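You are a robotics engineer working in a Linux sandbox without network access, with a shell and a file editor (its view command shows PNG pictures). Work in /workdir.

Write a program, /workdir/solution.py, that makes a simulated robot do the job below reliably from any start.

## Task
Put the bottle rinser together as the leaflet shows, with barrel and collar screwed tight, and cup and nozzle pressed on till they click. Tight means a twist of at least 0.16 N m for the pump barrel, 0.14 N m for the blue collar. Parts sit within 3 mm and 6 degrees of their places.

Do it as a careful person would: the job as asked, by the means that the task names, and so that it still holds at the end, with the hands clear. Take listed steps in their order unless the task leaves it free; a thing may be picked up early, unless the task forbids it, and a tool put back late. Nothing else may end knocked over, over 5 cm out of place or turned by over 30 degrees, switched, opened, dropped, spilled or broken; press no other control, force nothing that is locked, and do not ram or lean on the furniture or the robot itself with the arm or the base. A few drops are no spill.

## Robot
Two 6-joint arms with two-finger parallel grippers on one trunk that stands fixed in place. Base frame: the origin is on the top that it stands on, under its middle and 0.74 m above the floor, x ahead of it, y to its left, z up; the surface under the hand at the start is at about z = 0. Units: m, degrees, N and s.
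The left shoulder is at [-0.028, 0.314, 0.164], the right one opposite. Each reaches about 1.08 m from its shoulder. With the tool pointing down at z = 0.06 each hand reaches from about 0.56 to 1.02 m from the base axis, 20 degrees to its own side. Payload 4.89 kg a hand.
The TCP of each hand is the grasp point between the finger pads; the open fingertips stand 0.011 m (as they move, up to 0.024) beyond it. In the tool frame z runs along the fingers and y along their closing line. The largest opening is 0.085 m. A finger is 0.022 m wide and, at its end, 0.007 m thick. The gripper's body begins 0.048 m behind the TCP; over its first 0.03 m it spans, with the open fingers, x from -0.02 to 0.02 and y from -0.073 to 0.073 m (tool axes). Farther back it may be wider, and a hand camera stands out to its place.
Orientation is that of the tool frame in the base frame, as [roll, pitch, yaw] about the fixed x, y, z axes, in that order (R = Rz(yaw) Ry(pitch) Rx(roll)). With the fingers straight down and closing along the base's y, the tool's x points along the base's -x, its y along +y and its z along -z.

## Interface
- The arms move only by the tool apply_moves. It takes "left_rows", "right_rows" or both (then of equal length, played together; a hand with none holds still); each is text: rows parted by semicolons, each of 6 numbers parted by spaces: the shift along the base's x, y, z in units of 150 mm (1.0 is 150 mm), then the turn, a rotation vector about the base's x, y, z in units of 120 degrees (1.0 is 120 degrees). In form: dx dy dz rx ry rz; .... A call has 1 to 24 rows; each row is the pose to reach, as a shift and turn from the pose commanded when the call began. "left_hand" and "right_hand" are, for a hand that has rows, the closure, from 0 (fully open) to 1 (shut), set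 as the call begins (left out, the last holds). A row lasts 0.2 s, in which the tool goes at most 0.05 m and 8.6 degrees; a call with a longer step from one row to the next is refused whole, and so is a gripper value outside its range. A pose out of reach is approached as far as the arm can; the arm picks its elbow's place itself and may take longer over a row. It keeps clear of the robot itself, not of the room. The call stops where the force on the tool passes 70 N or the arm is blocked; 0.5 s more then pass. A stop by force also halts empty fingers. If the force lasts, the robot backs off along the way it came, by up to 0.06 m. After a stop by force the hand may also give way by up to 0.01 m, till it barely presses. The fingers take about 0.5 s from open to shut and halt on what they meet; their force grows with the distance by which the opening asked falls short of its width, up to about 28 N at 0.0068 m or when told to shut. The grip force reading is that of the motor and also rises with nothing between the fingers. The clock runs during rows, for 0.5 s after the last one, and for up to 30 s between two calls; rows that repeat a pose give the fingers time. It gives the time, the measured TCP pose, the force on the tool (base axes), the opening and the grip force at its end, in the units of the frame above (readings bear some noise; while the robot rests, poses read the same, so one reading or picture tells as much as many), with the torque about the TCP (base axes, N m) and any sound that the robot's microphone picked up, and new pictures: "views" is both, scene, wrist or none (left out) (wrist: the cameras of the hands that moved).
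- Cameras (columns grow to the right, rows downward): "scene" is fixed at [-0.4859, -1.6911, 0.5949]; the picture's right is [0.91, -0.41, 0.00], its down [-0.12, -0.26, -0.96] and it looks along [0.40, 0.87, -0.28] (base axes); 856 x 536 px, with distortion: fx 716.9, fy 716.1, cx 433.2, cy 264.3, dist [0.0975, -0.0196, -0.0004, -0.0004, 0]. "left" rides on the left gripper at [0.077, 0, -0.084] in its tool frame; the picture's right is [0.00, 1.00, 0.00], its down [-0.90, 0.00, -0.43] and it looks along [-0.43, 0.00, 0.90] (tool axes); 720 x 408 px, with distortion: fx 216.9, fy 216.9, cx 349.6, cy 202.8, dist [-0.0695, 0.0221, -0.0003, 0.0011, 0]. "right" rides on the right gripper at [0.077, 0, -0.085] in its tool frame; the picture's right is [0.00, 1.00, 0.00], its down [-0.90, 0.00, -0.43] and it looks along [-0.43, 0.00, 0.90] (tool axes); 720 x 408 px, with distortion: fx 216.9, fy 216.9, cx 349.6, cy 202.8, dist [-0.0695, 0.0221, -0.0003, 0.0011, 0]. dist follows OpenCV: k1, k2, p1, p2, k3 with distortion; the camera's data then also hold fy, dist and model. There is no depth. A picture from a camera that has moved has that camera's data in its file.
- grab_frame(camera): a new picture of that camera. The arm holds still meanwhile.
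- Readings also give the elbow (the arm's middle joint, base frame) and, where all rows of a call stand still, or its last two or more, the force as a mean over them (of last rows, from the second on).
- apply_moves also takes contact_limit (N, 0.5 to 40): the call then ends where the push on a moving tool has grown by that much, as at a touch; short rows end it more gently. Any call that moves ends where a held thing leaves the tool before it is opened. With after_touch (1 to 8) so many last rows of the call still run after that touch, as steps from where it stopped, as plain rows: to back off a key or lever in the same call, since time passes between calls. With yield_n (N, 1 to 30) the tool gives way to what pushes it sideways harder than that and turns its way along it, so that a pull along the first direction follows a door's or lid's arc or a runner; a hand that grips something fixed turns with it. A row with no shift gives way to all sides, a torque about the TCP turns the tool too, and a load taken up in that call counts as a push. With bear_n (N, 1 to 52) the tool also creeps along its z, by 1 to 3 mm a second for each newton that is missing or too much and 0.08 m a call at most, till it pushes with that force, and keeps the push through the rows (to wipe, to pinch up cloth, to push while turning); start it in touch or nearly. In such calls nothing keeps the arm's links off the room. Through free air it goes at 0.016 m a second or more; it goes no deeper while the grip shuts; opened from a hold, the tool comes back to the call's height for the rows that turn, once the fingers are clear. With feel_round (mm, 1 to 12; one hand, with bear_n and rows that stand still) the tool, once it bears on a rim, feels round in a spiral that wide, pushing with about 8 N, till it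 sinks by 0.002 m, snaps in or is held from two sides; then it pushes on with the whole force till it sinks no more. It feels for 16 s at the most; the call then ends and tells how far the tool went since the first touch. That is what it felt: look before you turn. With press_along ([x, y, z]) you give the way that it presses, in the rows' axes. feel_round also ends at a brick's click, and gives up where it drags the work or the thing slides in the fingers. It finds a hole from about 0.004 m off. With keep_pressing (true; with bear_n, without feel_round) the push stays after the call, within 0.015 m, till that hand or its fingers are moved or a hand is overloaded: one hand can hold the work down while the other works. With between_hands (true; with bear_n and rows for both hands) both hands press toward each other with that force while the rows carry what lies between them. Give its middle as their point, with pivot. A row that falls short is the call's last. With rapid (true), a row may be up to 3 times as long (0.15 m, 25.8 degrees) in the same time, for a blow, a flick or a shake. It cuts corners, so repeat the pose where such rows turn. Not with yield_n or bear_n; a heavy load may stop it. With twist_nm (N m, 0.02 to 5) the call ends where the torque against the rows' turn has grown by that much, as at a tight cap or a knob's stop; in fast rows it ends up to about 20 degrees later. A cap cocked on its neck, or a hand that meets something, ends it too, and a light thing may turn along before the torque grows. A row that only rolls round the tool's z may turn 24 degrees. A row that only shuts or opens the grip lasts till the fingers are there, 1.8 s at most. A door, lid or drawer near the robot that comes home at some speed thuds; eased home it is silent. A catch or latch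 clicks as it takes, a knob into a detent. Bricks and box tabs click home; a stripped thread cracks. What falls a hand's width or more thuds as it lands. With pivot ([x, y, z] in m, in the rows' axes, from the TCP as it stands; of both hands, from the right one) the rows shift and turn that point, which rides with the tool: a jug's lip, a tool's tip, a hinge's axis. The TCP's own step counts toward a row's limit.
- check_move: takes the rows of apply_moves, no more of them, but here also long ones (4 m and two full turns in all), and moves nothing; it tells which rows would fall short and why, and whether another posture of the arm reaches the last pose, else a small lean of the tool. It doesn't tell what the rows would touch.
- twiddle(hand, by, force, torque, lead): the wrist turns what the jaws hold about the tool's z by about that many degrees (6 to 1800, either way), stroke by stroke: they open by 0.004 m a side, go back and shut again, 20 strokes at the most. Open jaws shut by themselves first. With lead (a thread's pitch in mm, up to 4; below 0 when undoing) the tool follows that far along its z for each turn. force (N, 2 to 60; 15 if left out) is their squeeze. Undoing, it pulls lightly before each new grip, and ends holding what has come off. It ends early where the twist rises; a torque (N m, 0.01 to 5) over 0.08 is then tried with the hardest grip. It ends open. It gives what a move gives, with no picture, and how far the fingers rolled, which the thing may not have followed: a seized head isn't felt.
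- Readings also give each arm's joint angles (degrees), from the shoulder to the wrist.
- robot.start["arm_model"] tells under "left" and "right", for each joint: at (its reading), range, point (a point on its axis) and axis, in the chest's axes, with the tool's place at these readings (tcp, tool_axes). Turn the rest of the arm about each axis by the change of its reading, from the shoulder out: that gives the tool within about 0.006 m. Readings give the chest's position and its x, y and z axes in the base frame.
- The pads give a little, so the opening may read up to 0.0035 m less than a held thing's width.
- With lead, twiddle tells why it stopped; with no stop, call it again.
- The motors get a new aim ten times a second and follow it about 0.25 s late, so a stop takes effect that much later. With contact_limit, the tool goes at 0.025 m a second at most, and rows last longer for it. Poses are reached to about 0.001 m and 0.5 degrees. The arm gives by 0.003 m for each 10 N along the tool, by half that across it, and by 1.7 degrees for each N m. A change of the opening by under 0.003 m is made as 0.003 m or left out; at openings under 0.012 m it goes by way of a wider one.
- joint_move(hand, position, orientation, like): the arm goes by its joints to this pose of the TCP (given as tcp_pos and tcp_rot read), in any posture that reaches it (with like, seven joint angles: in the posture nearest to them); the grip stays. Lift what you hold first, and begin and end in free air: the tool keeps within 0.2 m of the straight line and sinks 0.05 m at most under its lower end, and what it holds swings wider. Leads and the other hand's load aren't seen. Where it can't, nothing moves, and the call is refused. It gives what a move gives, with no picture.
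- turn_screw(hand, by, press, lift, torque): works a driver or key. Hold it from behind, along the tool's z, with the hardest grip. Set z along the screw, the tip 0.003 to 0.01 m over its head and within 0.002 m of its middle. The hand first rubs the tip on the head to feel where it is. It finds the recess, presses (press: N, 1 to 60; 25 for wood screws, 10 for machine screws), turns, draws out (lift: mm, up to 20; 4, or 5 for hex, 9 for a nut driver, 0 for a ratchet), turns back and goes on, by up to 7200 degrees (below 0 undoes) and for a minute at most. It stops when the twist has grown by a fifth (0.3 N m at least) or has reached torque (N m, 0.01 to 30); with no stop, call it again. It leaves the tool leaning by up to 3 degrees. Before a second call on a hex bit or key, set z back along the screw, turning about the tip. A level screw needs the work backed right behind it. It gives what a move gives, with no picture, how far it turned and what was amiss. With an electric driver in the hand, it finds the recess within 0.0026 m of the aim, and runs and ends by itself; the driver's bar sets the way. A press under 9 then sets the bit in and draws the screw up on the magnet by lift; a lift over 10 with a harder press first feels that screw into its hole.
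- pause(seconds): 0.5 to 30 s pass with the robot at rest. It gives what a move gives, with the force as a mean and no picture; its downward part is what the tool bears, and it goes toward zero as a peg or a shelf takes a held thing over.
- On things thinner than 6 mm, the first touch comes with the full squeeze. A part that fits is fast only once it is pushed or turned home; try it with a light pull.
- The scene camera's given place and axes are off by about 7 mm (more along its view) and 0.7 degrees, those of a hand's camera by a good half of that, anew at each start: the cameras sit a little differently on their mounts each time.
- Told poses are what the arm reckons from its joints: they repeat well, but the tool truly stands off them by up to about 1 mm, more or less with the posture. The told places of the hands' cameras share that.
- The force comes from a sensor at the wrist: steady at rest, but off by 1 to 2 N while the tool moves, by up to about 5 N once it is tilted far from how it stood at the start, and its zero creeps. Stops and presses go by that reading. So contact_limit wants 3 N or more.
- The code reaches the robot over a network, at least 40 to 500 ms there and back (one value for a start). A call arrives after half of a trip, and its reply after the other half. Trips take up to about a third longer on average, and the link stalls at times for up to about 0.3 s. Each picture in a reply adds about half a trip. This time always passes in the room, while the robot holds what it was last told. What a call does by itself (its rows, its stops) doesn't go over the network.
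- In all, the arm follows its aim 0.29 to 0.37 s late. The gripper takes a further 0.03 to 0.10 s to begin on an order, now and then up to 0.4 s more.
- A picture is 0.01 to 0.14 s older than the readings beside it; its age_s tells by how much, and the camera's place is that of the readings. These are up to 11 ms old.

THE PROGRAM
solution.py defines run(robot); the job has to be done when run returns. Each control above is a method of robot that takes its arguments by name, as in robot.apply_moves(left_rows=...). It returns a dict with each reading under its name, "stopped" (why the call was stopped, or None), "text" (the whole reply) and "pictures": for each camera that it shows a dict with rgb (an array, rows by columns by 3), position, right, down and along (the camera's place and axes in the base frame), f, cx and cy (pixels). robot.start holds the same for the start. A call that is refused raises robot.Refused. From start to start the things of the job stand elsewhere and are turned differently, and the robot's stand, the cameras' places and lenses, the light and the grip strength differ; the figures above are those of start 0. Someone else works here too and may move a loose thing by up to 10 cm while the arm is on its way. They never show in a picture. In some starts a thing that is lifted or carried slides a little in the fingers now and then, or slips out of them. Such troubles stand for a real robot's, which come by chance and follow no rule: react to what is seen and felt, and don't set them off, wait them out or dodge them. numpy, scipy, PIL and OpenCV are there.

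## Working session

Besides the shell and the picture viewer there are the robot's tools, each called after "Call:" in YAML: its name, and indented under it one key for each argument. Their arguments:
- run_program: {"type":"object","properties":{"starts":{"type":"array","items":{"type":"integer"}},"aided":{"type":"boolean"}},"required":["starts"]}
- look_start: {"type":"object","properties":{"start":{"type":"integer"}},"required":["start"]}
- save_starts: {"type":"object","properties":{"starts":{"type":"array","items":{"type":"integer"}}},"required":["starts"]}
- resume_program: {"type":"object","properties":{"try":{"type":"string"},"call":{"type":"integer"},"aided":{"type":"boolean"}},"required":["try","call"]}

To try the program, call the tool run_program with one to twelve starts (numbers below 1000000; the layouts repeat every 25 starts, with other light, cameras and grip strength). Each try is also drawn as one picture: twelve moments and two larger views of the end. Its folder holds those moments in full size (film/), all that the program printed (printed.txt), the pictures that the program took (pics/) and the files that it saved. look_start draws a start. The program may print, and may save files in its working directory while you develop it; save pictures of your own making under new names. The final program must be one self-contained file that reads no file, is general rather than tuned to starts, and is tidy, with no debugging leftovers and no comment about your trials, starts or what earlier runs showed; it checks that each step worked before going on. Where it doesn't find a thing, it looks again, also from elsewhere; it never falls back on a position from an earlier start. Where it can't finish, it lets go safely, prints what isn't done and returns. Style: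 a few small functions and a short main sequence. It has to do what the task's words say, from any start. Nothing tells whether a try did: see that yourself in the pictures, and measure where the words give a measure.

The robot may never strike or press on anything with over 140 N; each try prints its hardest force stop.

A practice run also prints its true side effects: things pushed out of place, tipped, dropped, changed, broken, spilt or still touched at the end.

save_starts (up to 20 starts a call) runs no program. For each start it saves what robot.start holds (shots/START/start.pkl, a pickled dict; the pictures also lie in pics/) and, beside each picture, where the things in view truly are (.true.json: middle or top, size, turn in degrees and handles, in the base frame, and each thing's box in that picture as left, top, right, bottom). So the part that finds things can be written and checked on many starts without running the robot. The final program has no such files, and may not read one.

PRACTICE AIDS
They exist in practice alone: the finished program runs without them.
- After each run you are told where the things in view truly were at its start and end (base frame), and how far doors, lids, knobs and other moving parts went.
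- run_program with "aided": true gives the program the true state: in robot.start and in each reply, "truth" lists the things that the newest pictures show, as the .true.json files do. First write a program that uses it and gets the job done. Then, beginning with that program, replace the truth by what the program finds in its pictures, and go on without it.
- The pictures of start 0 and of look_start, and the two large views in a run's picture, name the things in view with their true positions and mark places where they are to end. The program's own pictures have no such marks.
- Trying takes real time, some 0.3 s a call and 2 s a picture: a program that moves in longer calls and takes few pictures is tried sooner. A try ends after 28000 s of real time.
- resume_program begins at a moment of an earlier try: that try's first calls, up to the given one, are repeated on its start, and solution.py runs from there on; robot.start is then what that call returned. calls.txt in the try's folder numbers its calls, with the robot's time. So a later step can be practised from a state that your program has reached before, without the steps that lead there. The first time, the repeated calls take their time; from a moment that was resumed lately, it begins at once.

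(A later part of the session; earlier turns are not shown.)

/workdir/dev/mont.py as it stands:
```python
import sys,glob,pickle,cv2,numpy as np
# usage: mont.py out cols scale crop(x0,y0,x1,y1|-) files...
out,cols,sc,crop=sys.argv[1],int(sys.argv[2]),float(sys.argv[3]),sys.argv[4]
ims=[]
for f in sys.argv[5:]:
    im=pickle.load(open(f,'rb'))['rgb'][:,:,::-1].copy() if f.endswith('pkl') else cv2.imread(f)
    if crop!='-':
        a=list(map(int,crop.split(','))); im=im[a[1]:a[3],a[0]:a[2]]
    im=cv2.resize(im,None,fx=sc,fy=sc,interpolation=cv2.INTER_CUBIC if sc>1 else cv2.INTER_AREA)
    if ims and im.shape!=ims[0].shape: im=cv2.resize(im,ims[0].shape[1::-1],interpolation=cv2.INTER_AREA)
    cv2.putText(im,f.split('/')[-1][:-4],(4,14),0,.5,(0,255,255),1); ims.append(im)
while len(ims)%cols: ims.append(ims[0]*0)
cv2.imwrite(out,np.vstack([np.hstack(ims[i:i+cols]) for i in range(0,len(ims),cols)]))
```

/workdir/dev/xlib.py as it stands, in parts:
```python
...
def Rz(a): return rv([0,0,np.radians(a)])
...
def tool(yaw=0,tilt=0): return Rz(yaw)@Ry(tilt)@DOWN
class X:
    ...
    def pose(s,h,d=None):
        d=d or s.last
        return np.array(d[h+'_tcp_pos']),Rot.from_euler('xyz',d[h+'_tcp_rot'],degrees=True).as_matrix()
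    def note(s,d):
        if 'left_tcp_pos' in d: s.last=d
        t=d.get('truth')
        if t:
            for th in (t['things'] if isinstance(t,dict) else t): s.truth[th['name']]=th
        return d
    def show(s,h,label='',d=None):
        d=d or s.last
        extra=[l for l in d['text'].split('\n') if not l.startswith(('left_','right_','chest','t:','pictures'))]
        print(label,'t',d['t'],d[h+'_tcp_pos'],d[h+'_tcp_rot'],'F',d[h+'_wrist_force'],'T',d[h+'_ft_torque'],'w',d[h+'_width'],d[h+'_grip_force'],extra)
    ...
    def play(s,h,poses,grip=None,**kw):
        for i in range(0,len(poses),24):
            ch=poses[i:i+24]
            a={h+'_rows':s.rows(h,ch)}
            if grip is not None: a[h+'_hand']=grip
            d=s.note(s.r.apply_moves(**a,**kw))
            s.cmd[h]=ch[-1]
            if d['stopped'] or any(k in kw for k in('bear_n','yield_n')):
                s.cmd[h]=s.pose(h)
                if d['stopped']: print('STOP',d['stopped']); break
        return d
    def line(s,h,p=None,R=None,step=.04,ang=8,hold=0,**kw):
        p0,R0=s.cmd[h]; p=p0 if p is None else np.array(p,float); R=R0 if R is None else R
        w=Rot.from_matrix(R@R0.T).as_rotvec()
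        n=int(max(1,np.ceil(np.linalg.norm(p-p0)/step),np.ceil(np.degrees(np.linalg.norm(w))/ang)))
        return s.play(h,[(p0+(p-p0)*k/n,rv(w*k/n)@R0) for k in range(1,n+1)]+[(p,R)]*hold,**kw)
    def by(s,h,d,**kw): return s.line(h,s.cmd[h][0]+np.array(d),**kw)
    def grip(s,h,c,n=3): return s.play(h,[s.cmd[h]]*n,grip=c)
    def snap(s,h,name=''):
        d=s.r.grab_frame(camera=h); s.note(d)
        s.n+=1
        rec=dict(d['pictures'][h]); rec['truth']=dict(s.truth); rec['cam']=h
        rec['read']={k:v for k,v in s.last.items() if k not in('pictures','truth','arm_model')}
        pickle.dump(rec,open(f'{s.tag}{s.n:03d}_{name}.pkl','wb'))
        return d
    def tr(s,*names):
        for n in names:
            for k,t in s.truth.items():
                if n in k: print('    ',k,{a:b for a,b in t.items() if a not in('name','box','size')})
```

View /tmp/a.png

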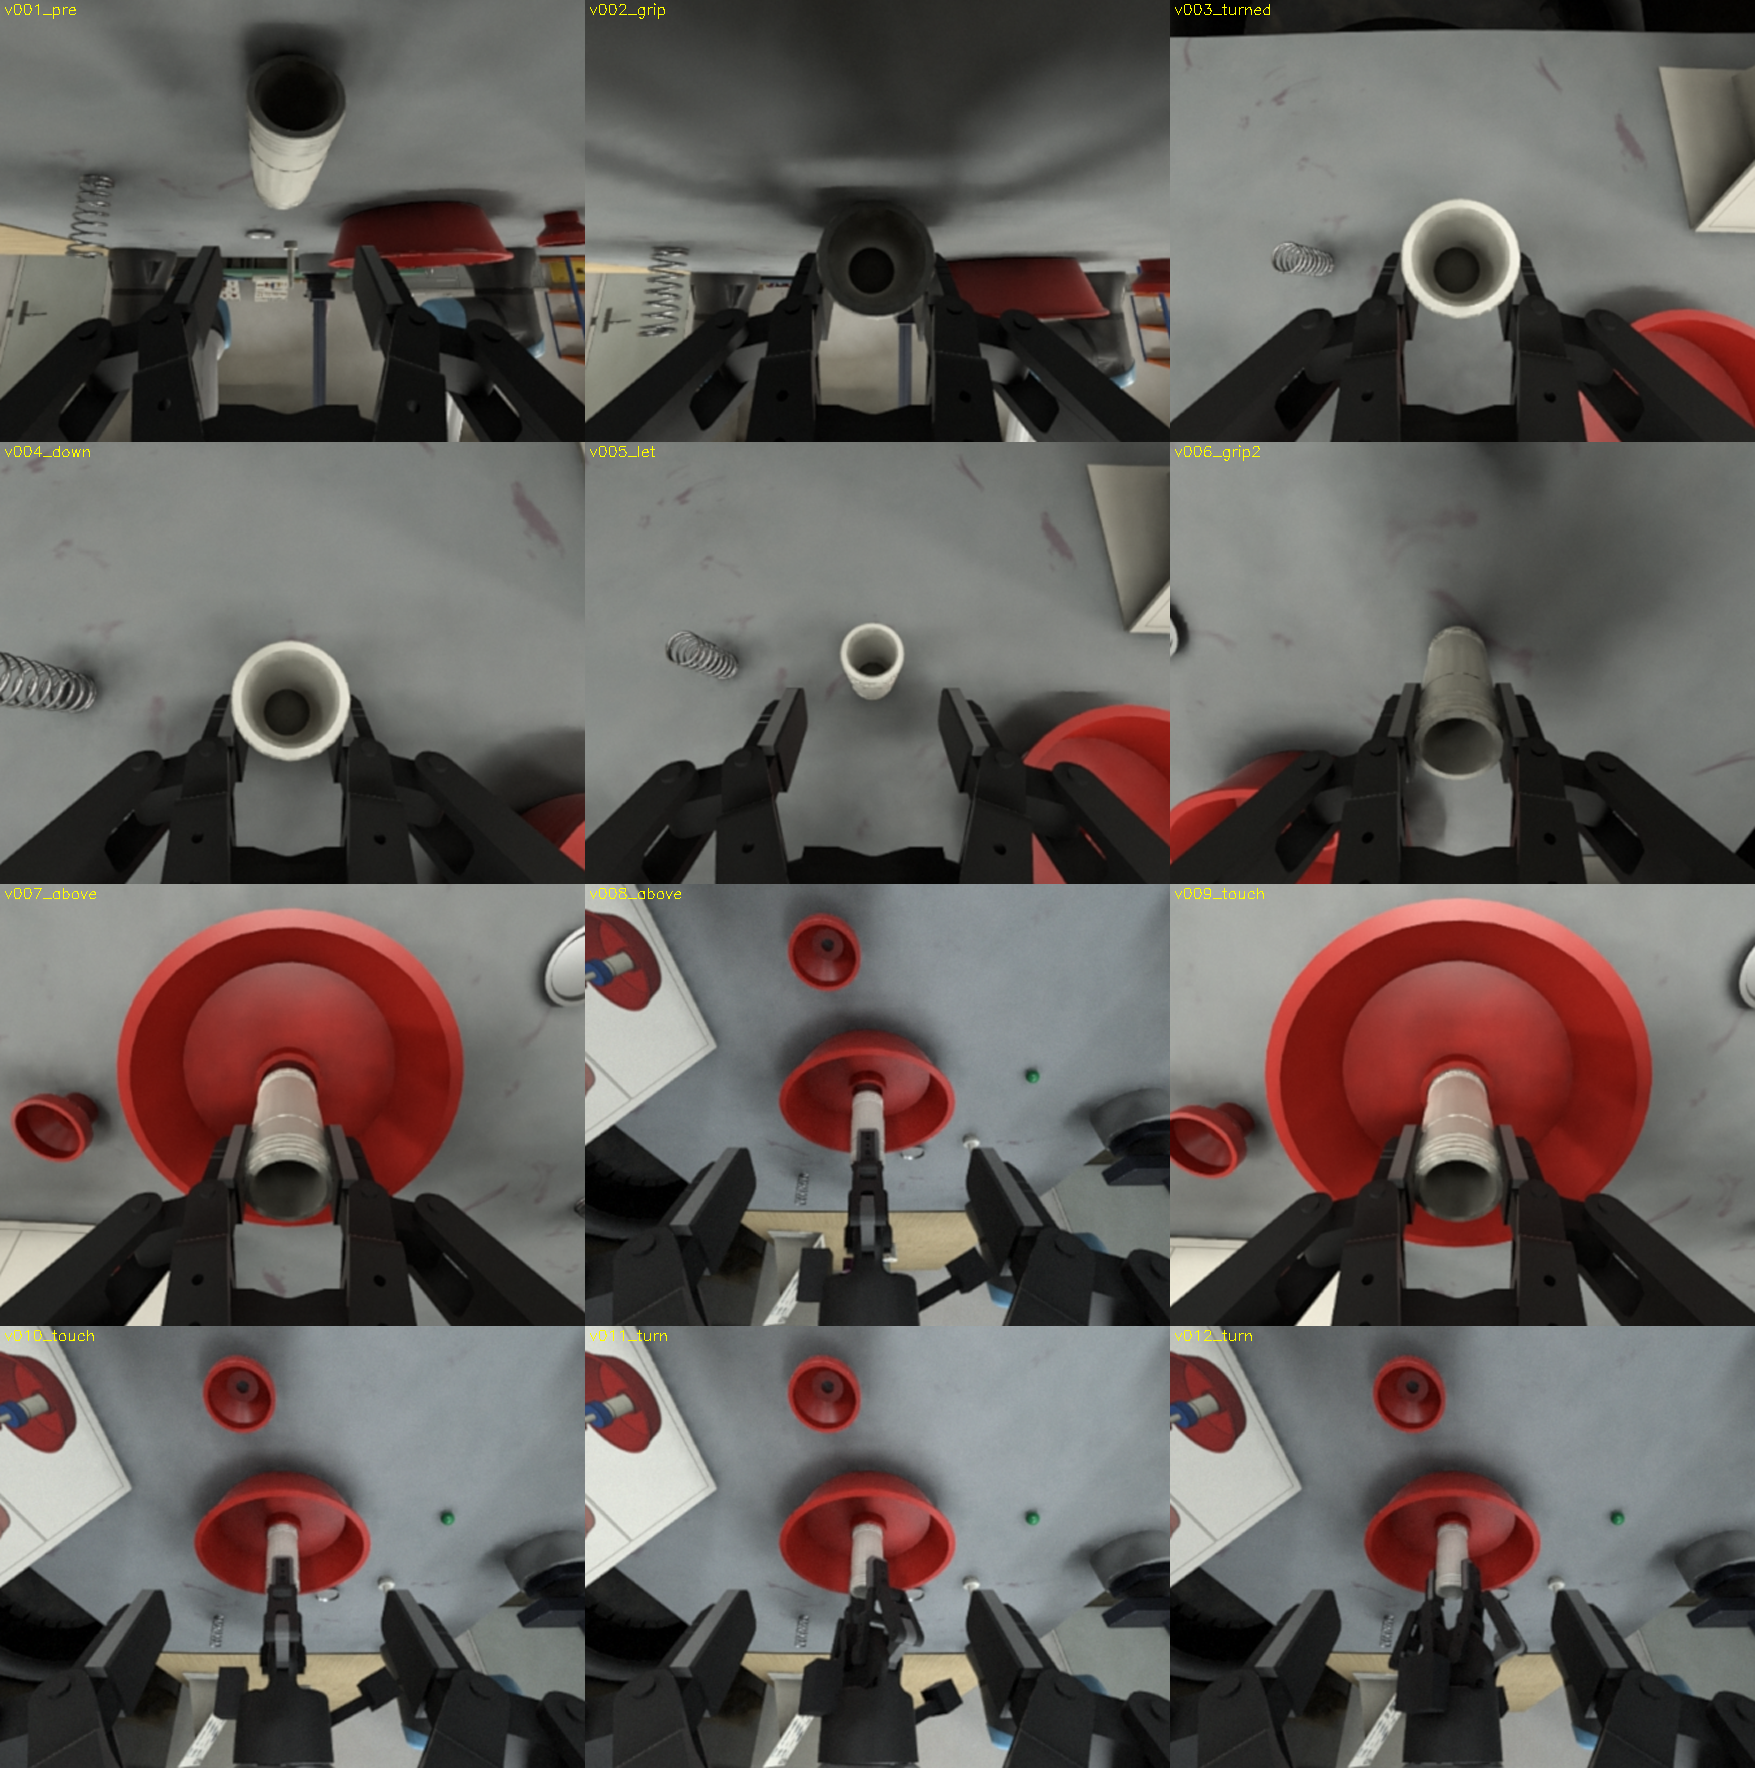

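```bash
cd /workdir; cat > dev/patch.py <<'E'
import re
s=open('/workdir/dev/xlib.py').read()
s=s.replace("'t:','pictures'))]","'t:','pictures','left joints','right joints','stopped in row'))]")
s=s.replace("print('STOP',d['stopped'])","print('STOP',d['stopped'][:90])")
open('/workdir/dev/xlib.py','w').write(s)
E
python3 dev/patch.py; cat > solution.py <<'E'
import sys,os
sys.path.insert(0,'/workdir/dev')
from xlib import *
def run(robot):
    x=X(robot); L='left'; Rr='right'
    x.note(robot.pause(seconds=.5)); x.cmd={h:x.pose(h) for h in (L,Rr)}
    for k in range(3):
        d=x.note(robot.twiddle(hand=L,by=400,force=30,torque=.22,lead=3)); x.show(L,'tw'); x.snap(Rr,'turn'); x.tr('barrel','basin')
    print(d.keys())
E
tail -3 runs/005_start1/calls.txt
```

```text
36 58.1 s grab_frame
37 60.1 s apply_moves
38 60.5 s grab_frame
```

Call:
resume_program:
  try: "runs/005_start1"
  call: 38
  aided: true

```text
start 1: the program ran to its end; ended at 162 s after 7 calls; force stops 0; side effects: none; picture: runs/006_start1/film.png
truly, at the start (base frame, m): rinser basin middle [0.386, -0.066, 0.026], turned 178.0 degrees; valve ball middle [0.185, -0.08, 0.008], turned -160.0 degrees; pump spring middle [0.522, 0.227, 0.03], turned 178.0 degrees; pump plunger middle [0.219, 0.074, 0.041], turned 151.0 degrees; pump barrel middle [0.596, 0.082, 0.017], turned -90.0 degrees; blue collar middle [0.301, -0.351, 0.01], turned 51.0 degrees; neck cup middle [0.415, -0.235, 0.018], turned -14.0 degrees; spray nozzle middle [0.339, -0.47, 0.008], turned 93.0 degrees; leaflet middle [0.642, -0.339, 0.133], turned -92.0 degrees; little dish middle [0.31, 0.12, 0.004], turned -90.0 degrees
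truly, at the end (base frame, m): rinser basin middle [0.384, -0.065, 0.026], turned -66.0 degrees; valve ball middle [0.185, -0.08, 0.008], turned -160.0 degrees; pump spring middle [0.522, 0.227, 0.03], turned 178.0 degrees; pump plunger middle [0.219, 0.074, 0.041], turned 151.0 degrees; pump barrel middle [0.384, -0.065, 0.048], turned 30.0 degrees; blue collar middle [0.301, -0.351, 0.01], turned 51.0 degrees; neck cup middle [0.415, -0.235, 0.018], turned -14.0 degrees; spray nozzle middle [0.339, -0.47, 0.008], turned 93.0 degrees; little dish middle [0.31, 0.12, 0.004], turned -90.0 degrees; leaflet middle [0.642, -0.339, 0.133], turned -92.0 degrees
tw t 91.4 [0.3858, -0.0664, 0.0904] [-179.7, 0.3, 20.2] F [0.0, 0.2, 0.3] T [-0.02, 0.02, -0.01] w 0.0507 0.1 ['fingers rolled: 400.0', 'strokes: 3']
     pump barrel {'centre': [0.385, -0.067, 0.054], 'yaw': 109.0, 'tilt': 0, 'foot_top_z': [0.011, 0.096]}
     rinser basin {'centre': [0.385, -0.067, 0.026], 'yaw': 40.0, 'tilt': 0, 'foot_top_z': [0.0, 0.052]}
tw t 129.9 [0.3861, -0.0658, 0.088] [-179.6, -0.7, 160.2] F [0.5, 0.0, 0.3] T [0.0, 0.06, 0.01] w 0.0507 0.1 ['fingers rolled: 400.0', 'strokes: 4']
     pump barrel {'centre': [0.387, -0.067, 0.05], 'yaw': 69.0, 'tilt': 0, 'foot_top_z': [0.008, 0.093]}
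     rinser basin {'centre': [0.387, -0.067, 0.026], 'yaw': 37.0, 'tilt': 0, 'foot_top_z': [0.0, 0.052]}
tw t 161.1 [0.3852, -0.0654, 0.0866] [-178.8, -0.2, 120.1] F [0.3, -0.2, 0.2] T [0.04, 0.03, 0.0] w 0.0507 0.0 ['fingers rolled: 400.0', 'strokes: 4']
     pump barrel {'centre': [0.384, -0.065, 0.048], 'yaw': 30.0, 'tilt': 0, 'foot_top_z': [0.005, 0.09]}
     rinser basin {'centre': [0.384, -0.065, 0.026], 'yaw': -66.0, 'tilt': 0, 'foot_top_z': [0.0, 0.052]}
dict_keys(['stopped', 'text', 't', 'left_tcp_pos', 'left_tcp_rot', 'left_wrist_force', 'left_mean force', 'left_ft_torque', 'left_width', 'left_grip_force', 'left_joint angles', 'left_elbow', 'right_tcp_pos', 'right_tcp_rot', 'right_wrist_force', 'right_mean force', 'right_ft_torque', 'right_width', 'right_grip_force', 'right_joint angles', 'right_elbow', 'chest position', 'chest axes', 'fingers rolled', 'strokes', 'truth', 'pictures'])
```

```bash
cd /workdir; cat > solution.py <<'E'
import sys,os
sys.path.insert(0,'/workdir/dev')
from xlib import *
def run(robot):
    x=X(robot); L='left'; Rr='right'
    x.note(robot.pause(seconds=.5)); x.cmd={h:x.pose(h) for h in (L,Rr)}
    def roll(deg,step,**kw):
        p,R=x.cmd[L]; n=int(np.ceil(abs(deg)/step))
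        return x.play(L,[(p,Rz(-deg*k/n)@R) for k in range(1,n+1)],**kw)
    def q7(): return x.last['left_joint angles'][6]
    x.show(L); print(q7())
    for k in range(5):
        x.grip(L,.35,1); x.cmd[L]=(np.array([.386,-.0665,x.cmd[L][0][2]]),x.cmd[L][1]); 
        roll(-(165-q7()),20); print('q7',q7())
        x.grip(L,1,1); x.show(L,'gripped')
        x.play(L,[x.cmd[L]]*3,bear_n=20); x.show(L,'pressed')
        for j in range(2):
            d=roll(150,12,bear_n=20,twist_nm=.25); x.show(L,'turn'); 
            if d['stopped']: break
        x.snap(Rr,'turn'); x.tr('barrel','basin')
        if d['stopped']: break
    x.note(robot.pause(seconds=.5)); x.show(L,'rest')
    for j in range(8):
        d=roll(3,1,bear_n=25); x.show(L,'more')
    x.snap(Rr,'turn'); x.tr('barrel','basin')
E
```

```text
(no output)
```

Call:
resume_program:
  try: "runs/005_start1"
  call: 38
  aided: true

```text
start 1: the program ran to its end; ended at 139 s after 38 calls; force stops 0; side effects: rinser barrel is still touched; picture: runs/007_start1/film.png
truly, at the start (base frame, m): rinser basin middle [0.386, -0.066, 0.026], turned 178.0 degrees; valve ball middle [0.185, -0.08, 0.008], turned -160.0 degrees; pump spring middle [0.522, 0.227, 0.03], turned 178.0 degrees; pump plunger middle [0.219, 0.074, 0.041], turned 151.0 degrees; pump barrel middle [0.596, 0.082, 0.017], turned -90.0 degrees; blue collar middle [0.301, -0.351, 0.01], turned 51.0 degrees; neck cup middle [0.415, -0.235, 0.018], turned -14.0 degrees; spray nozzle middle [0.339, -0.47, 0.008], turned 93.0 degrees; leaflet middle [0.642, -0.339, 0.133], turned -92.0 degrees; little dish middle [0.31, 0.12, 0.004], turned -90.0 degrees
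truly, at the end (base frame, m): rinser basin middle [0.389, -0.066, 0.026], turned -180.0 degrees; valve ball middle [0.185, -0.08, 0.008], turned -160.0 degrees; pump spring middle [0.522, 0.227, 0.03], turned 178.0 degrees; pump plunger middle [0.219, 0.074, 0.041], turned 151.0 degrees; pump barrel middle [0.389, -0.066, 0.048], turned -90.0 degrees; blue collar middle [0.301, -0.351, 0.01], turned 51.0 degrees; neck cup middle [0.415, -0.235, 0.018], turned -14.0 degrees; spray nozzle middle [0.339, -0.47, 0.008], turned 93.0 degrees; little dish middle [0.31, 0.12, 0.004], turned -90.0 degrees; leaflet middle [0.642, -0.339, 0.133], turned -92.0 degrees
 -0.0658, 0.0656] [179.9, 0.3, -57.9] F [-3.7, 3.6, 19.9] T [0.16, 0.12, 0.01] w 0.0341 31.6 []
turn t 108.1 [0.3868, -0.0671, 0.0641] [-179.8, 0.6, 152.0] F [1.5, 0.9, 18.2] T [0.12, 0.14, 0.04] w 0.0341 31.8 []
turn t 111.7 [0.3855, -0.0666, 0.0625] [179.7, 0.2, 1.8] F [-1.9, -0.5, 19.5] T [0.15, 0.17, 0.04] w 0.0341 32.0 []
     pump barrel {'centre': [0.386, -0.067, 0.048], 'yaw': -31.0, 'tilt': 0, 'foot_top_z': [0.006, 0.091]}
     rinser basin {'centre': [0.386, -0.067, 0.026], 'yaw': 178.0, 'tilt': 0, 'foot_top_z': [0.0, 0.052]}
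q7 165.2
gripped t 120.1 [0.3855, -0.0659, 0.0546] [179.9, 0.4, -58.0] F [0.1, -0.1, 0.6] T [0.01, -0.01, 0.0] w 0.0348 31.0 []
pressed t 121.6 [0.3856, -0.066, 0.0545] [179.9, 0.4, -58.0] F [-3.6, 4.0, 19.8] T [0.1, 0.14, 0.0] w 0.0348 30.2 []
STOP stopped in row 7 (left hand): the torque grew by the amount asked; the commanded pose is n
turn t 123.9 [0.3869, -0.0665, 0.0543] [-179.9, 0.4, -114.4] F [0.1, -0.4, 1.8] T [0.02, 0.07, -0.14] w 0.0341 29.2 []
     pump barrel {'centre': [0.387, -0.066, 0.048], 'yaw': -83.0, 'tilt': 0, 'foot_top_z': [0.005, 0.09]}
     rinser basin {'centre': [0.387, -0.066, 0.026], 'yaw': -176.0, 'tilt': 0, 'foot_top_z': [0.0, 0.052]}
rest t 125.8 [0.3868, -0.0665, 0.0543] [-180.0, 0.4, -114.2] F [1.0, 0.3, 0.4] T [0.05, 0.05, -0.08] w 0.0341 29.4 []
more t 127.3 [0.3869, -0.0666, 0.0542] [-180.0, 0.4, -116.5] F [-5.1, 5.6, 24.1] T [0.15, 0.15, 0.31] w 0.0341 29.4 []
more t 128.9 [0.3867, -0.0676, 0.0541] [179.9, 0.3, -119.4] F [-6.2, 1.7, 23.7] T [0.23, 0.13, 0.41] w 0.0341 28.5 []
more t 130.4 [0.3865, -0.0681, 0.054] [180.0, 0.4, -122.0] F [-6.1, 1.8, 24.0] T [0.17, 0.17, 0.5] w 0.0335 28.6 []
more t 132.0 [0.3866, -0.0679, 0.0539] [-179.9, 0.3, -124.6] F [-4.1, -2.6, 22.8] T [0.21, 0.15, 0.9] w 0.0341 29.2 []
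more t 133.6 [0.3867, -0.0679, 0.0537] [-179.7, 0.4, -127.3] F [-5.5, -2.0, 25.6] T [0.2, -0.09, 1.09] w 0.0343 31.4 []
more t 135.1 [0.3868, -0.0678, 0.0536] [-179.7, 0.4, -130.2] F [-5.1, -1.9, 25.4] T [0.14, -0.03, 1.02] w 0.0348 31.0 []
more t 136.7 [0.3869, -0.0676, 0.0536] [-179.6, 0.4, -132.8] F [-4.8, -1.0, 26.0] T [0.11, -0.02, 1.28] w 0.0343 30.9 []
more t 138.2 [0.3879, -0.0675, 0.0537] [-179.6, 0.3, -135.6] F [-3.6, 1.2, 25.7] T [0.12, -0.04, 1.35] w 0.0343 30.5 []
     pump barrel {'centre': [0.389, -0.066, 0.048], 'yaw': -90.0, 'tilt': 0, 'foot_top_z': [0.005, 0.09]}
     rinser basin {'centre': [0.389, -0.066, 0.026], 'yaw': -180.0, 'tilt': 0, 'foot_top_z': [0.0, 0.052]}
```

```bash
cd /workdir; head -24 runs/007_start1/printed.txt | cut -c1-200
```

```text
 t 62.0 [0.3862, -0.0658, 0.0908] [179.8, 0.3, 60.4] F [1.9, 0.0, 6.9] T [-0.01, 0.12, 0.02] w 0.0341 31.4 []
-76.8
q7 165.0
gripped t 69.3 [0.3857, -0.0659, 0.0876] [179.8, 0.3, -58.1] F [0.0, 0.2, -0.1] T [-0.01, 0.02, 0.01] w 0.0341 31.5 []
pressed t 70.9 [0.3858, -0.0661, 0.0875] [179.8, 0.3, -58.1] F [-4.3, 4.7, 21.4] T [0.11, 0.16, 0.02] w 0.0341 31.6 []
turn t 74.4 [0.3866, -0.067, 0.0862] [-179.8, 0.4, 152.3] F [-0.9, 2.6, 18.6] T [0.06, 0.16, 0.04] w 0.0341 31.5 []
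turn t 78.0 [0.3855, -0.0667, 0.0846] [179.7, 0.2, 2.4] F [-4.9, 1.6, 21.8] T [0.12, 0.18, 0.03] w 0.0341 32.0 []
     pump barrel {'centre': [0.386, -0.067, 0.053], 'yaw': -151.0, 'tilt': 0, 'foot_top_z': [0.011, 0.096]}
     rinser basin {'centre': [0.386, -0.067, 0.026], 'yaw': 178.0, 'tilt': 0, 'foot_top_z': [0.0, 0.052]}
q7 164.8
gripped t 86.3 [0.3854, -0.0658, 0.0763] [-180.0, 0.3, -58.3] F [-0.9, 0.6, 1.5] T [-0.02, 0.04, 0.0] w 0.0341 32.3 []
pressed t 87.9 [0.3855, -0.0659, 0.0763] [-179.9, 0.3, -58.3] F [-3.9, 4.0, 19.6] T [0.11, 0.18, -0.01] w 0.0341 31.7 []
turn t 91.5 [0.3871, -0.0673, 0.0748] [-179.9, 0.5, 152.1] F [0.3, -2.2, 17.1] T [0.04, -0.02, 0.04] w 0.0341 32.2 []
turn t 95.0 [0.3854, -0.0667, 0.0734] [179.8, 0.3, 2.0] F [-4.9, 1.1, 19.2] T [0.17, 0.15, 0.03] w 0.0341 31.7 []
     pump barrel {'centre': [0.386, -0.067, 0.051], 'yaw': -90.0, 'tilt': 0, 'foot_top_z': [0.008, 0.093]}
     rinser basin {'centre': [0.386, -0.067, 0.026], 'yaw': 178.0, 'tilt': 0, 'foot_top_z': [0.0, 0.052]}
q7 165.2
gripped t 103.0 [0.3857, -0.0658, 0.0657] [179.9, 0.2, -57.9] F [-0.4, 0.3, 1.7] T [0.0, -0.03, -0.01] w 0.0341 32.1 []
pressed t 104.6 [0.3858, -0.0658, 0.0656] [179.9, 0.3, -57.9] F [-3.7, 3.6, 19.9] T [0.16, 0.12, 0.01] w 0.0341 31.6 []
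turn t 108.1 [0.3868, -0.0671, 0.0641] [-179.8, 0.6, 152.0] F [1.5, 0.9, 18.2] T [0.12, 0.14, 0.04] w 0.0341 31.8 []
turn t 111.7 [0.3855, -0.0666, 0.0625] [179.7, 0.2, 1.8] F [-1.9, -0.5, 19.5] T [0.15, 0.17, 0.04] w 0.0341 32.0 []
     pump barrel {'centre': [0.386, -0.067, 0.048], 'yaw': -31.0, 'tilt': 0, 'foot_top_z': [0.006, 0.091]}
     rinser basin {'centre': [0.386, -0.067, 0.026], 'yaw': 178.0, 'tilt': 0, 'foot_top_z': [0.0, 0.052]}
q7 165.2
```

```bash
cd /workdir; tail -1 runs/007_start1/calls.txt; cat >> dev/xlib.py <<'E'
def _to(s,h,p,R=None,**kw):
    """go, then correct the rest so that the measured pose is the asked one"""
    s.line(h,p,R,**kw); goal=s.cmd[h]
    s.cmd[h]=s.pose(h); return s.line(h,*goal)
X.to=_to
def _c(s,n): return np.array([t['centre'] for k,t in s.truth.items() if n in k][0])
X.c=_c
E
cat > solution.py <<'E'
import sys,os
sys.path.insert(0,'/workdir/dev')
from xlib import *
def run(robot):
    x=X(robot); L='left'; Rr='right'
    x.note(robot.pause(seconds=.5)); x.cmd={h:x.pose(h) for h in (L,Rr)}
    x.by(L,[0,0,.007]); x.grip(L,.3,1); x.by(L,[0,0,.12]); x.cmd[L]=x.pose(L)
    x.line(L,None,tool(0,0)); x.snap(Rr,'a'); B=x.c('barrel'); print(B)
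    x.line(Rr,[B[0],-.17,.12],tool(90,-45)); x.show(Rr)
    def fetch(name,z,c,yaw=0):
        p=x.c(name); x.line(L,[p[0],p[1],.17],tool(yaw,0),grip=c); x.to(L,[p[0],p[1],z+.05]); x.snap(L,name+'_pre'); x.line(L,[p[0],p[1],z],step=.02)
        x.grip(L,1,1); x.show(L,name); x.line(L,[p[0],p[1],.19]); x.line(L,[B[0],B[1],.19],tool(0,0))
    x.truth.setdefault('valve ball',dict(centre=[.185,-.08,.008]));x.truth.setdefault('pump plunger',dict(centre=[.219,.074,.041]));x.truth.setdefault('pump spring',dict(centre=[.522,.227,.03]))
    fetch('ball',.028,.5)
    x.to(L,[B[0],B[1],.118]); x.snap(L,'ball'); x.snap(Rr,'ball'); x.tr('ball'); x.grip(L,.6,3); x.show(L,'let'); x.by(L,[0,0,.06]); x.snap(L,'ballin'); x.tr('ball')
    fetch('spring',.068,.4)
    x.to(L,[B[0],B[1],.165]); x.snap(L,'spring'); x.snap(Rr,'spring'); x.tr('spring')
    x.line(L,[B[0],B[1],.117],contact_limit=4,step=.004); x.show(L,'in'); x.snap(Rr,'spring'); x.tr('spring')
    x.grip(L,.5,3); x.show(L,'let'); x.by(L,[0,0,.06]); x.snap(L,'springin'); x.tr('spring','ball')
    fetch('plunger',.062,.5)
    x.to(L,[B[0],B[1],.16]); x.snap(L,'plunger'); x.snap(Rr,'plunger'); x.tr('plunger')
    x.line(L,[B[0],B[1],.118],contact_limit=4,step=.004); x.show(L,'in'); x.snap(Rr,'plunger'); x.tr('spring','plunger')
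    x.grip(L,.6,3); x.show(L,'let'); x.by(L,[0,0,.08]); x.snap(L,'plungerin'); x.snap(Rr,'plungerin'); x.tr('spring','ball','plunger','barrel')
E
```

```text
76 138.6 s grab_frame
```

Call:
resume_program:
  try: "runs/007_start1"
  call: 76
  aided: true

```text
start 1: the program ran to its end; ended at 216 s after 57 calls; force stops 0; side effects: none; picture: runs/008_start1/film.png
truly, at the start (base frame, m): rinser basin middle [0.386, -0.066, 0.026], turned 178.0 degrees; valve ball middle [0.185, -0.08, 0.008], turned -160.0 degrees; pump spring middle [0.522, 0.227, 0.03], turned 178.0 degrees; pump plunger middle [0.219, 0.074, 0.041], turned 151.0 degrees; pump barrel middle [0.596, 0.082, 0.017], turned -90.0 degrees; blue collar middle [0.301, -0.351, 0.01], turned 51.0 degrees; neck cup middle [0.415, -0.235, 0.018], turned -14.0 degrees; spray nozzle middle [0.339, -0.47, 0.008], turned 93.0 degrees; leaflet middle [0.642, -0.339, 0.133], turned -92.0 degrees; little dish middle [0.31, 0.12, 0.004], turned -90.0 degrees
truly, at the end (base frame, m): rinser basin middle [0.389, -0.065, 0.026], turned 179.0 degrees; pump plunger middle [0.389, -0.065, 0.112], turned 143.0 degrees; pump barrel middle [0.389, -0.065, 0.048], turned -91.0 degrees; blue collar middle [0.301, -0.351, 0.01], turned 51.0 degrees; neck cup middle [0.415, -0.235, 0.018], turned -14.0 degrees; spray nozzle middle [0.339, -0.47, 0.008], turned 93.0 degrees; leaflet middle [0.642, -0.339, 0.133], turned -92.0 degrees; little dish middle [0.31, 0.12, 0.004], turned -90.0 degrees
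0.1207] [179.5, 44.9, -90.1] F [0.7, 0.8, -0.4] T [-0.06, 0.13, 0.01] w 0.0853 0.1 []
ball t 157.5 [0.1856, -0.0799, 0.0286] [-179.7, 0.3, 179.8] F [0.0, -0.2, 1.3] T [0.04, 0.01, 0.0] w 0.0161 31.9 []
     valve ball {'centre': [0.388, -0.065, 0.098], 'yaw': -160.0, 'tilt': 1, 'foot_top_z': [0.09, 0.106]}
let t 167.0 [0.3887, -0.0649, 0.1184] [-179.9, -0.2, 179.8] F [0.0, -0.1, 0.7] T [0.01, -0.02, 0.0] w 0.0343 0.0 []
     valve ball {'centre': [0.388, -0.065, 0.019], 'yaw': -160.0, 'tilt': 1, 'foot_top_z': [0.011, 0.027]}
spring t 177.7 [0.5229, 0.2272, 0.0682] [179.7, -0.1, -179.7] F [0.4, -0.4, 1.1] T [0.05, 0.08, 0.0] w 0.0239 31.6 []
     pump spring {'centre': [0.388, -0.065, 0.127], 'yaw': 169.0, 'tilt': 1, 'foot_top_z': [0.097, 0.157]}
in t 188.9 [0.3887, -0.0645, 0.117] [-179.7, 0.3, 179.8] F [0.9, -0.4, 0.6] T [-0.02, 0.03, 0.02] w 0.0237 32.3 []
     pump spring {'centre': [0.388, -0.065, 0.079], 'yaw': 169.0, 'tilt': 1, 'foot_top_z': [0.049, 0.109]}
let t 191.2 [0.3888, -0.0645, 0.117] [-179.8, -0.2, 179.8] F [-0.4, 0.0, 0.8] T [0.01, -0.04, 0.01] w 0.0424 0.0 []
     pump spring {'centre': [0.389, -0.066, 0.041], 'yaw': 163.0, 'tilt': 0, 'foot_top_z': [0.011, 0.071]}
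     valve ball {'centre': [0.388, -0.065, 0.019], 'yaw': -160.0, 'tilt': 1, 'foot_top_z': [0.011, 0.027]}
plunger t 201.4 [0.2187, 0.0738, 0.0624] [-179.6, 0.0, -179.7] F [-0.2, -0.3, 1.2] T [0.06, -0.03, 0.0] w 0.012 31.7 []
     pump plunger {'centre': [0.39, -0.065, 0.138], 'yaw': 147.0, 'tilt': 0, 'foot_top_z': [0.097, 0.179]}
STOP stopped in row 5 (left hand): the force on the tool changed by as much as was asked; the c
in t 210.6 [0.3887, -0.0651, 0.1496] [179.9, 0.1, 179.8] F [0.3, -0.2, 0.0] T [0.04, 0.09, 0.0] w 0.0117 31.6 []
     pump spring {'centre': [0.389, -0.066, 0.041], 'yaw': 163.0, 'tilt': 0, 'foot_top_z': [0.011, 0.071]}
     pump plunger {'centre': [0.389, -0.065, 0.127], 'yaw': 147.0, 'tilt': 0, 'foot_top_z': [0.086, 0.168]}
let t 212.9 [0.3886, -0.0652, 0.1496] [179.9, 0.1, 179.8] F [0.3, -0.2, 0.0] T [0.04, 0.04, 0.0] w 0.0335 0.0 []
     pump spring {'centre': [0.389, -0.066, 0.041], 'yaw': 163.0, 'tilt': 0, 'foot_top_z': [0.011, 0.071]}
     valve ball {'centre': [0.388, -0.065, 0.019], 'yaw': -160.0, 'tilt': 1, 'foot_top_z': [0.011, 0.027]}
     pump plunger {'centre': [0.389, -0.065, 0.112], 'yaw': 143.0, 'tilt': 0, 'foot_top_z': [0.071, 0.153]}
     pump barrel {'centre': [0.389, -0.065, 0.048], 'yaw': -91.0, 'tilt': 0, 'foot_top_z': [0.005, 0.09]}
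```

```bash
cd /workdir; head -14 runs/008_start1/printed.txt | cut -c1-200;  python3 dev/mont.py /tmp/a.png 4 1.6 210,60,490,340 $(ls runs/008_start1/v*.pkl | tail -n +2 | head -16)
```

```text
[ 0.389 -0.065  0.048]
 t 149.0 [0.3888, -0.17, 0.1207] [179.5, 44.9, -90.1] F [0.7, 0.8, -0.4] T [-0.06, 0.13, 0.01] w 0.0853 0.1 []
ball t 157.5 [0.1856, -0.0799, 0.0286] [-179.7, 0.3, 179.8] F [0.0, -0.2, 1.3] T [0.04, 0.01, 0.0] w 0.0161 31.9 []
     valve ball {'centre': [0.388, -0.065, 0.098], 'yaw': -160.0, 'tilt': 1, 'foot_top_z': [0.09, 0.106]}
let t 167.0 [0.3887, -0.0649, 0.1184] [-179.9, -0.2, 179.8] F [0.0, -0.1, 0.7] T [0.01, -0.02, 0.0] w 0.0343 0.0 []
     valve ball {'centre': [0.388, -0.065, 0.019], 'yaw': -160.0, 'tilt': 1, 'foot_top_z': [0.011, 0.027]}
spring t 177.7 [0.5229, 0.2272, 0.0682] [179.7, -0.1, -179.7] F [0.4, -0.4, 1.1] T [0.05, 0.08, 0.0] w 0.0239 31.6 []
     pump spring {'centre': [0.388, -0.065, 0.127], 'yaw': 169.0, 'tilt': 1, 'foot_top_z': [0.097, 0.157]}
in t 188.9 [0.3887, -0.0645, 0.117] [-179.7, 0.3, 179.8] F [0.9, -0.4, 0.6] T [-0.02, 0.03, 0.02] w 0.0237 32.3 []
     pump spring {'centre': [0.388, -0.065, 0.079], 'yaw': 169.0, 'tilt': 1, 'foot_top_z': [0.049, 0.109]}
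let t 191.2 [0.3888, -0.0645, 0.117] [-179.8, -0.2, 179.8] F [-0.4, 0.0, 0.8] T [0.01, -0.04, 0.01] w 0.0424 0.0 []
     pump spring {'centre': [0.389, -0.066, 0.041], 'yaw': 163.0, 'tilt': 0, 'foot_top_z': [0.011, 0.071]}
     valve ball {'centre': [0.388, -0.065, 0.019], 'yaw': -160.0, 'tilt': 1, 'foot_top_z': [0.011, 0.027]}
plunger t 201.4 [0.2187, 0.0738, 0.0624] [-179.6, 0.0, -179.7] F [-0.2, -0.3, 1.2] T [0.06, -0.03, 0.0] w 0.012 31.7 []
```

View /tmp/a.png

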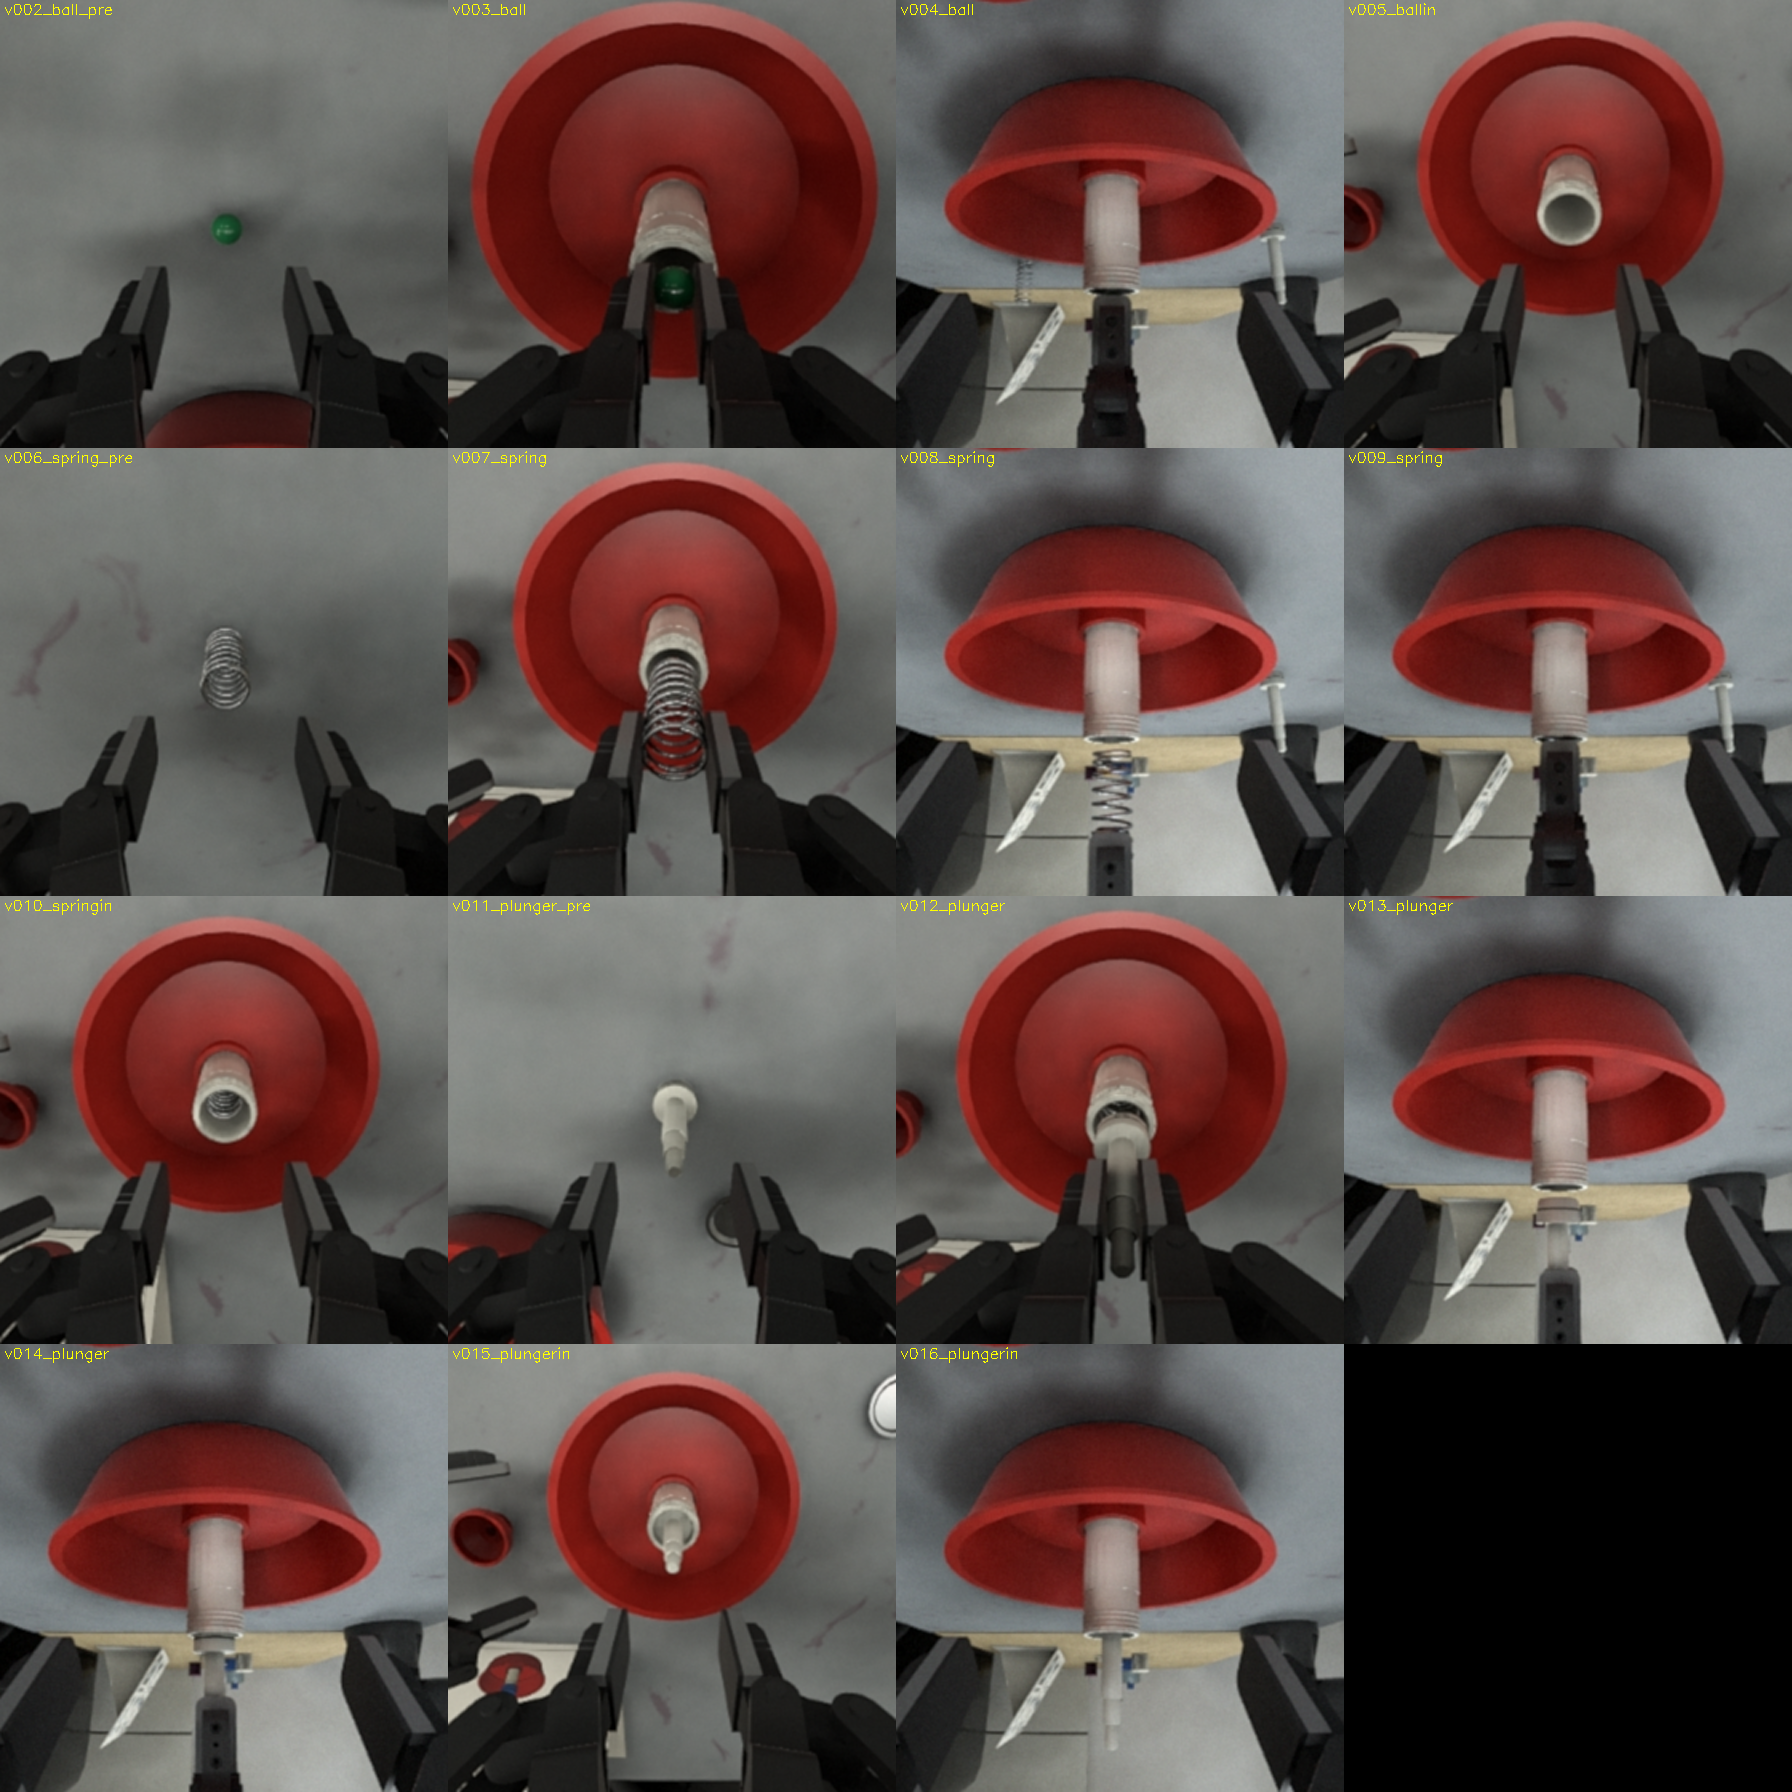

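```bash
cd /workdir; tail -1 runs/008_start1/calls.txt; cat > solution.py <<'E'
import sys,os
sys.path.insert(0,'/workdir/dev')
from xlib import *
def run(robot):
    x=X(robot); O='left'; L='right'
    x.note(robot.pause(seconds=.5)); x.cmd={h:x.pose(h) for h in (L,O)}
    B=np.array([.389,-.065])
    x.line(O,[B[0],.15,.25]); x.line(O,[B[0],.09,.15],tool(-90,-45))
    x.line(L,[.35,-.3,.22]);x.line(L,None,tool(0,0))
    def roll(deg,step,**kw):
        p,R=x.cmd[L]; n=int(np.ceil(abs(deg)/step))
        return x.play(L,[(p,Rz(-deg*k/n)@R) for k in range(1,n+1)],**kw)
    def q7(): return x.last[L+'_joint angles'][6]
    def fetch(name,p,z,c,yaw=0,h=.21):
        x.line(L,[p[0],p[1],.17],tool(yaw,0),grip=c); x.to(L,[p[0],p[1],z+.05]); x.snap(L,name+'_pre'); x.line(L,[p[0],p[1],z],step=.02)
        x.grip(L,1,1); x.show(L,name); x.line(L,[p[0],p[1],h]); x.line(L,[B[0],B[1],h],tool(0,0))
    fetch('collar',[.301,-.351],.031,.2)
    x.to(L,[B[0],B[1],.19]); x.snap(L,'collar'); x.snap(O,'collar'); x.tr('collar','plunger')
    x.line(L,[B[0],B[1],.10],contact_limit=4,step=.004); x.show(L,'in'); x.snap(L,'collar'); x.snap(O,'collar'); x.tr('collar','plunger')
    x.play(L,[x.cmd[L]]*3,bear_n=12); x.show(L,'pressed'); x.snap(O,'collar'); x.tr('collar','plunger')
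    d=roll(120,12,bear_n=12,twist_nm=.3); x.show(L,'turn'); print(q7())
    for k in range(6):
        z=x.pose(L)[0][2]; x.by(L,[0,0,.004]); x.grip(L,.25,1); x.cmd[L]=x.pose(L); x.line(L,[B[0],B[1],z])
        roll(-(165+q7()),20); print('q7',q7())
        x.grip(L,1,1); x.show(L,'gripped')
        d=roll(288,12,bear_n=12,twist_nm=.3); x.show(L,'turn'); 
        x.snap(O,'turn'); x.tr('collar','plunger','basin')
        if d['stopped']: break
    for j in range(3):
        d=roll(3,1,bear_n=20); x.show(L,'more')
    x.by(L,[0,0,.006]); x.grip(L,.15,1); x.cmd[L]=x.pose(L); x.by(L,[0,0,.1]); x.snap(O,'done'); x.tr('collar','plunger','basin'); x.line(L,None,tool(0,0)); x.snap(L,'done')
    B=x.c('plunger')[:2]
    fetch('cup',[.415,-.235],.040,.1,h=.22)
    x.to(L,[B[0],B[1],.20]); x.snap(L,'cup'); x.snap(O,'cup'); x.tr('cup','plunger')
    x.line(L,[B[0],B[1],.12],contact_limit=3,step=.002); x.show(L,'in'); x.snap(O,'cup'); x.tr('cup','plunger')
E
```

```text
133 215.3 s grab_frame
```

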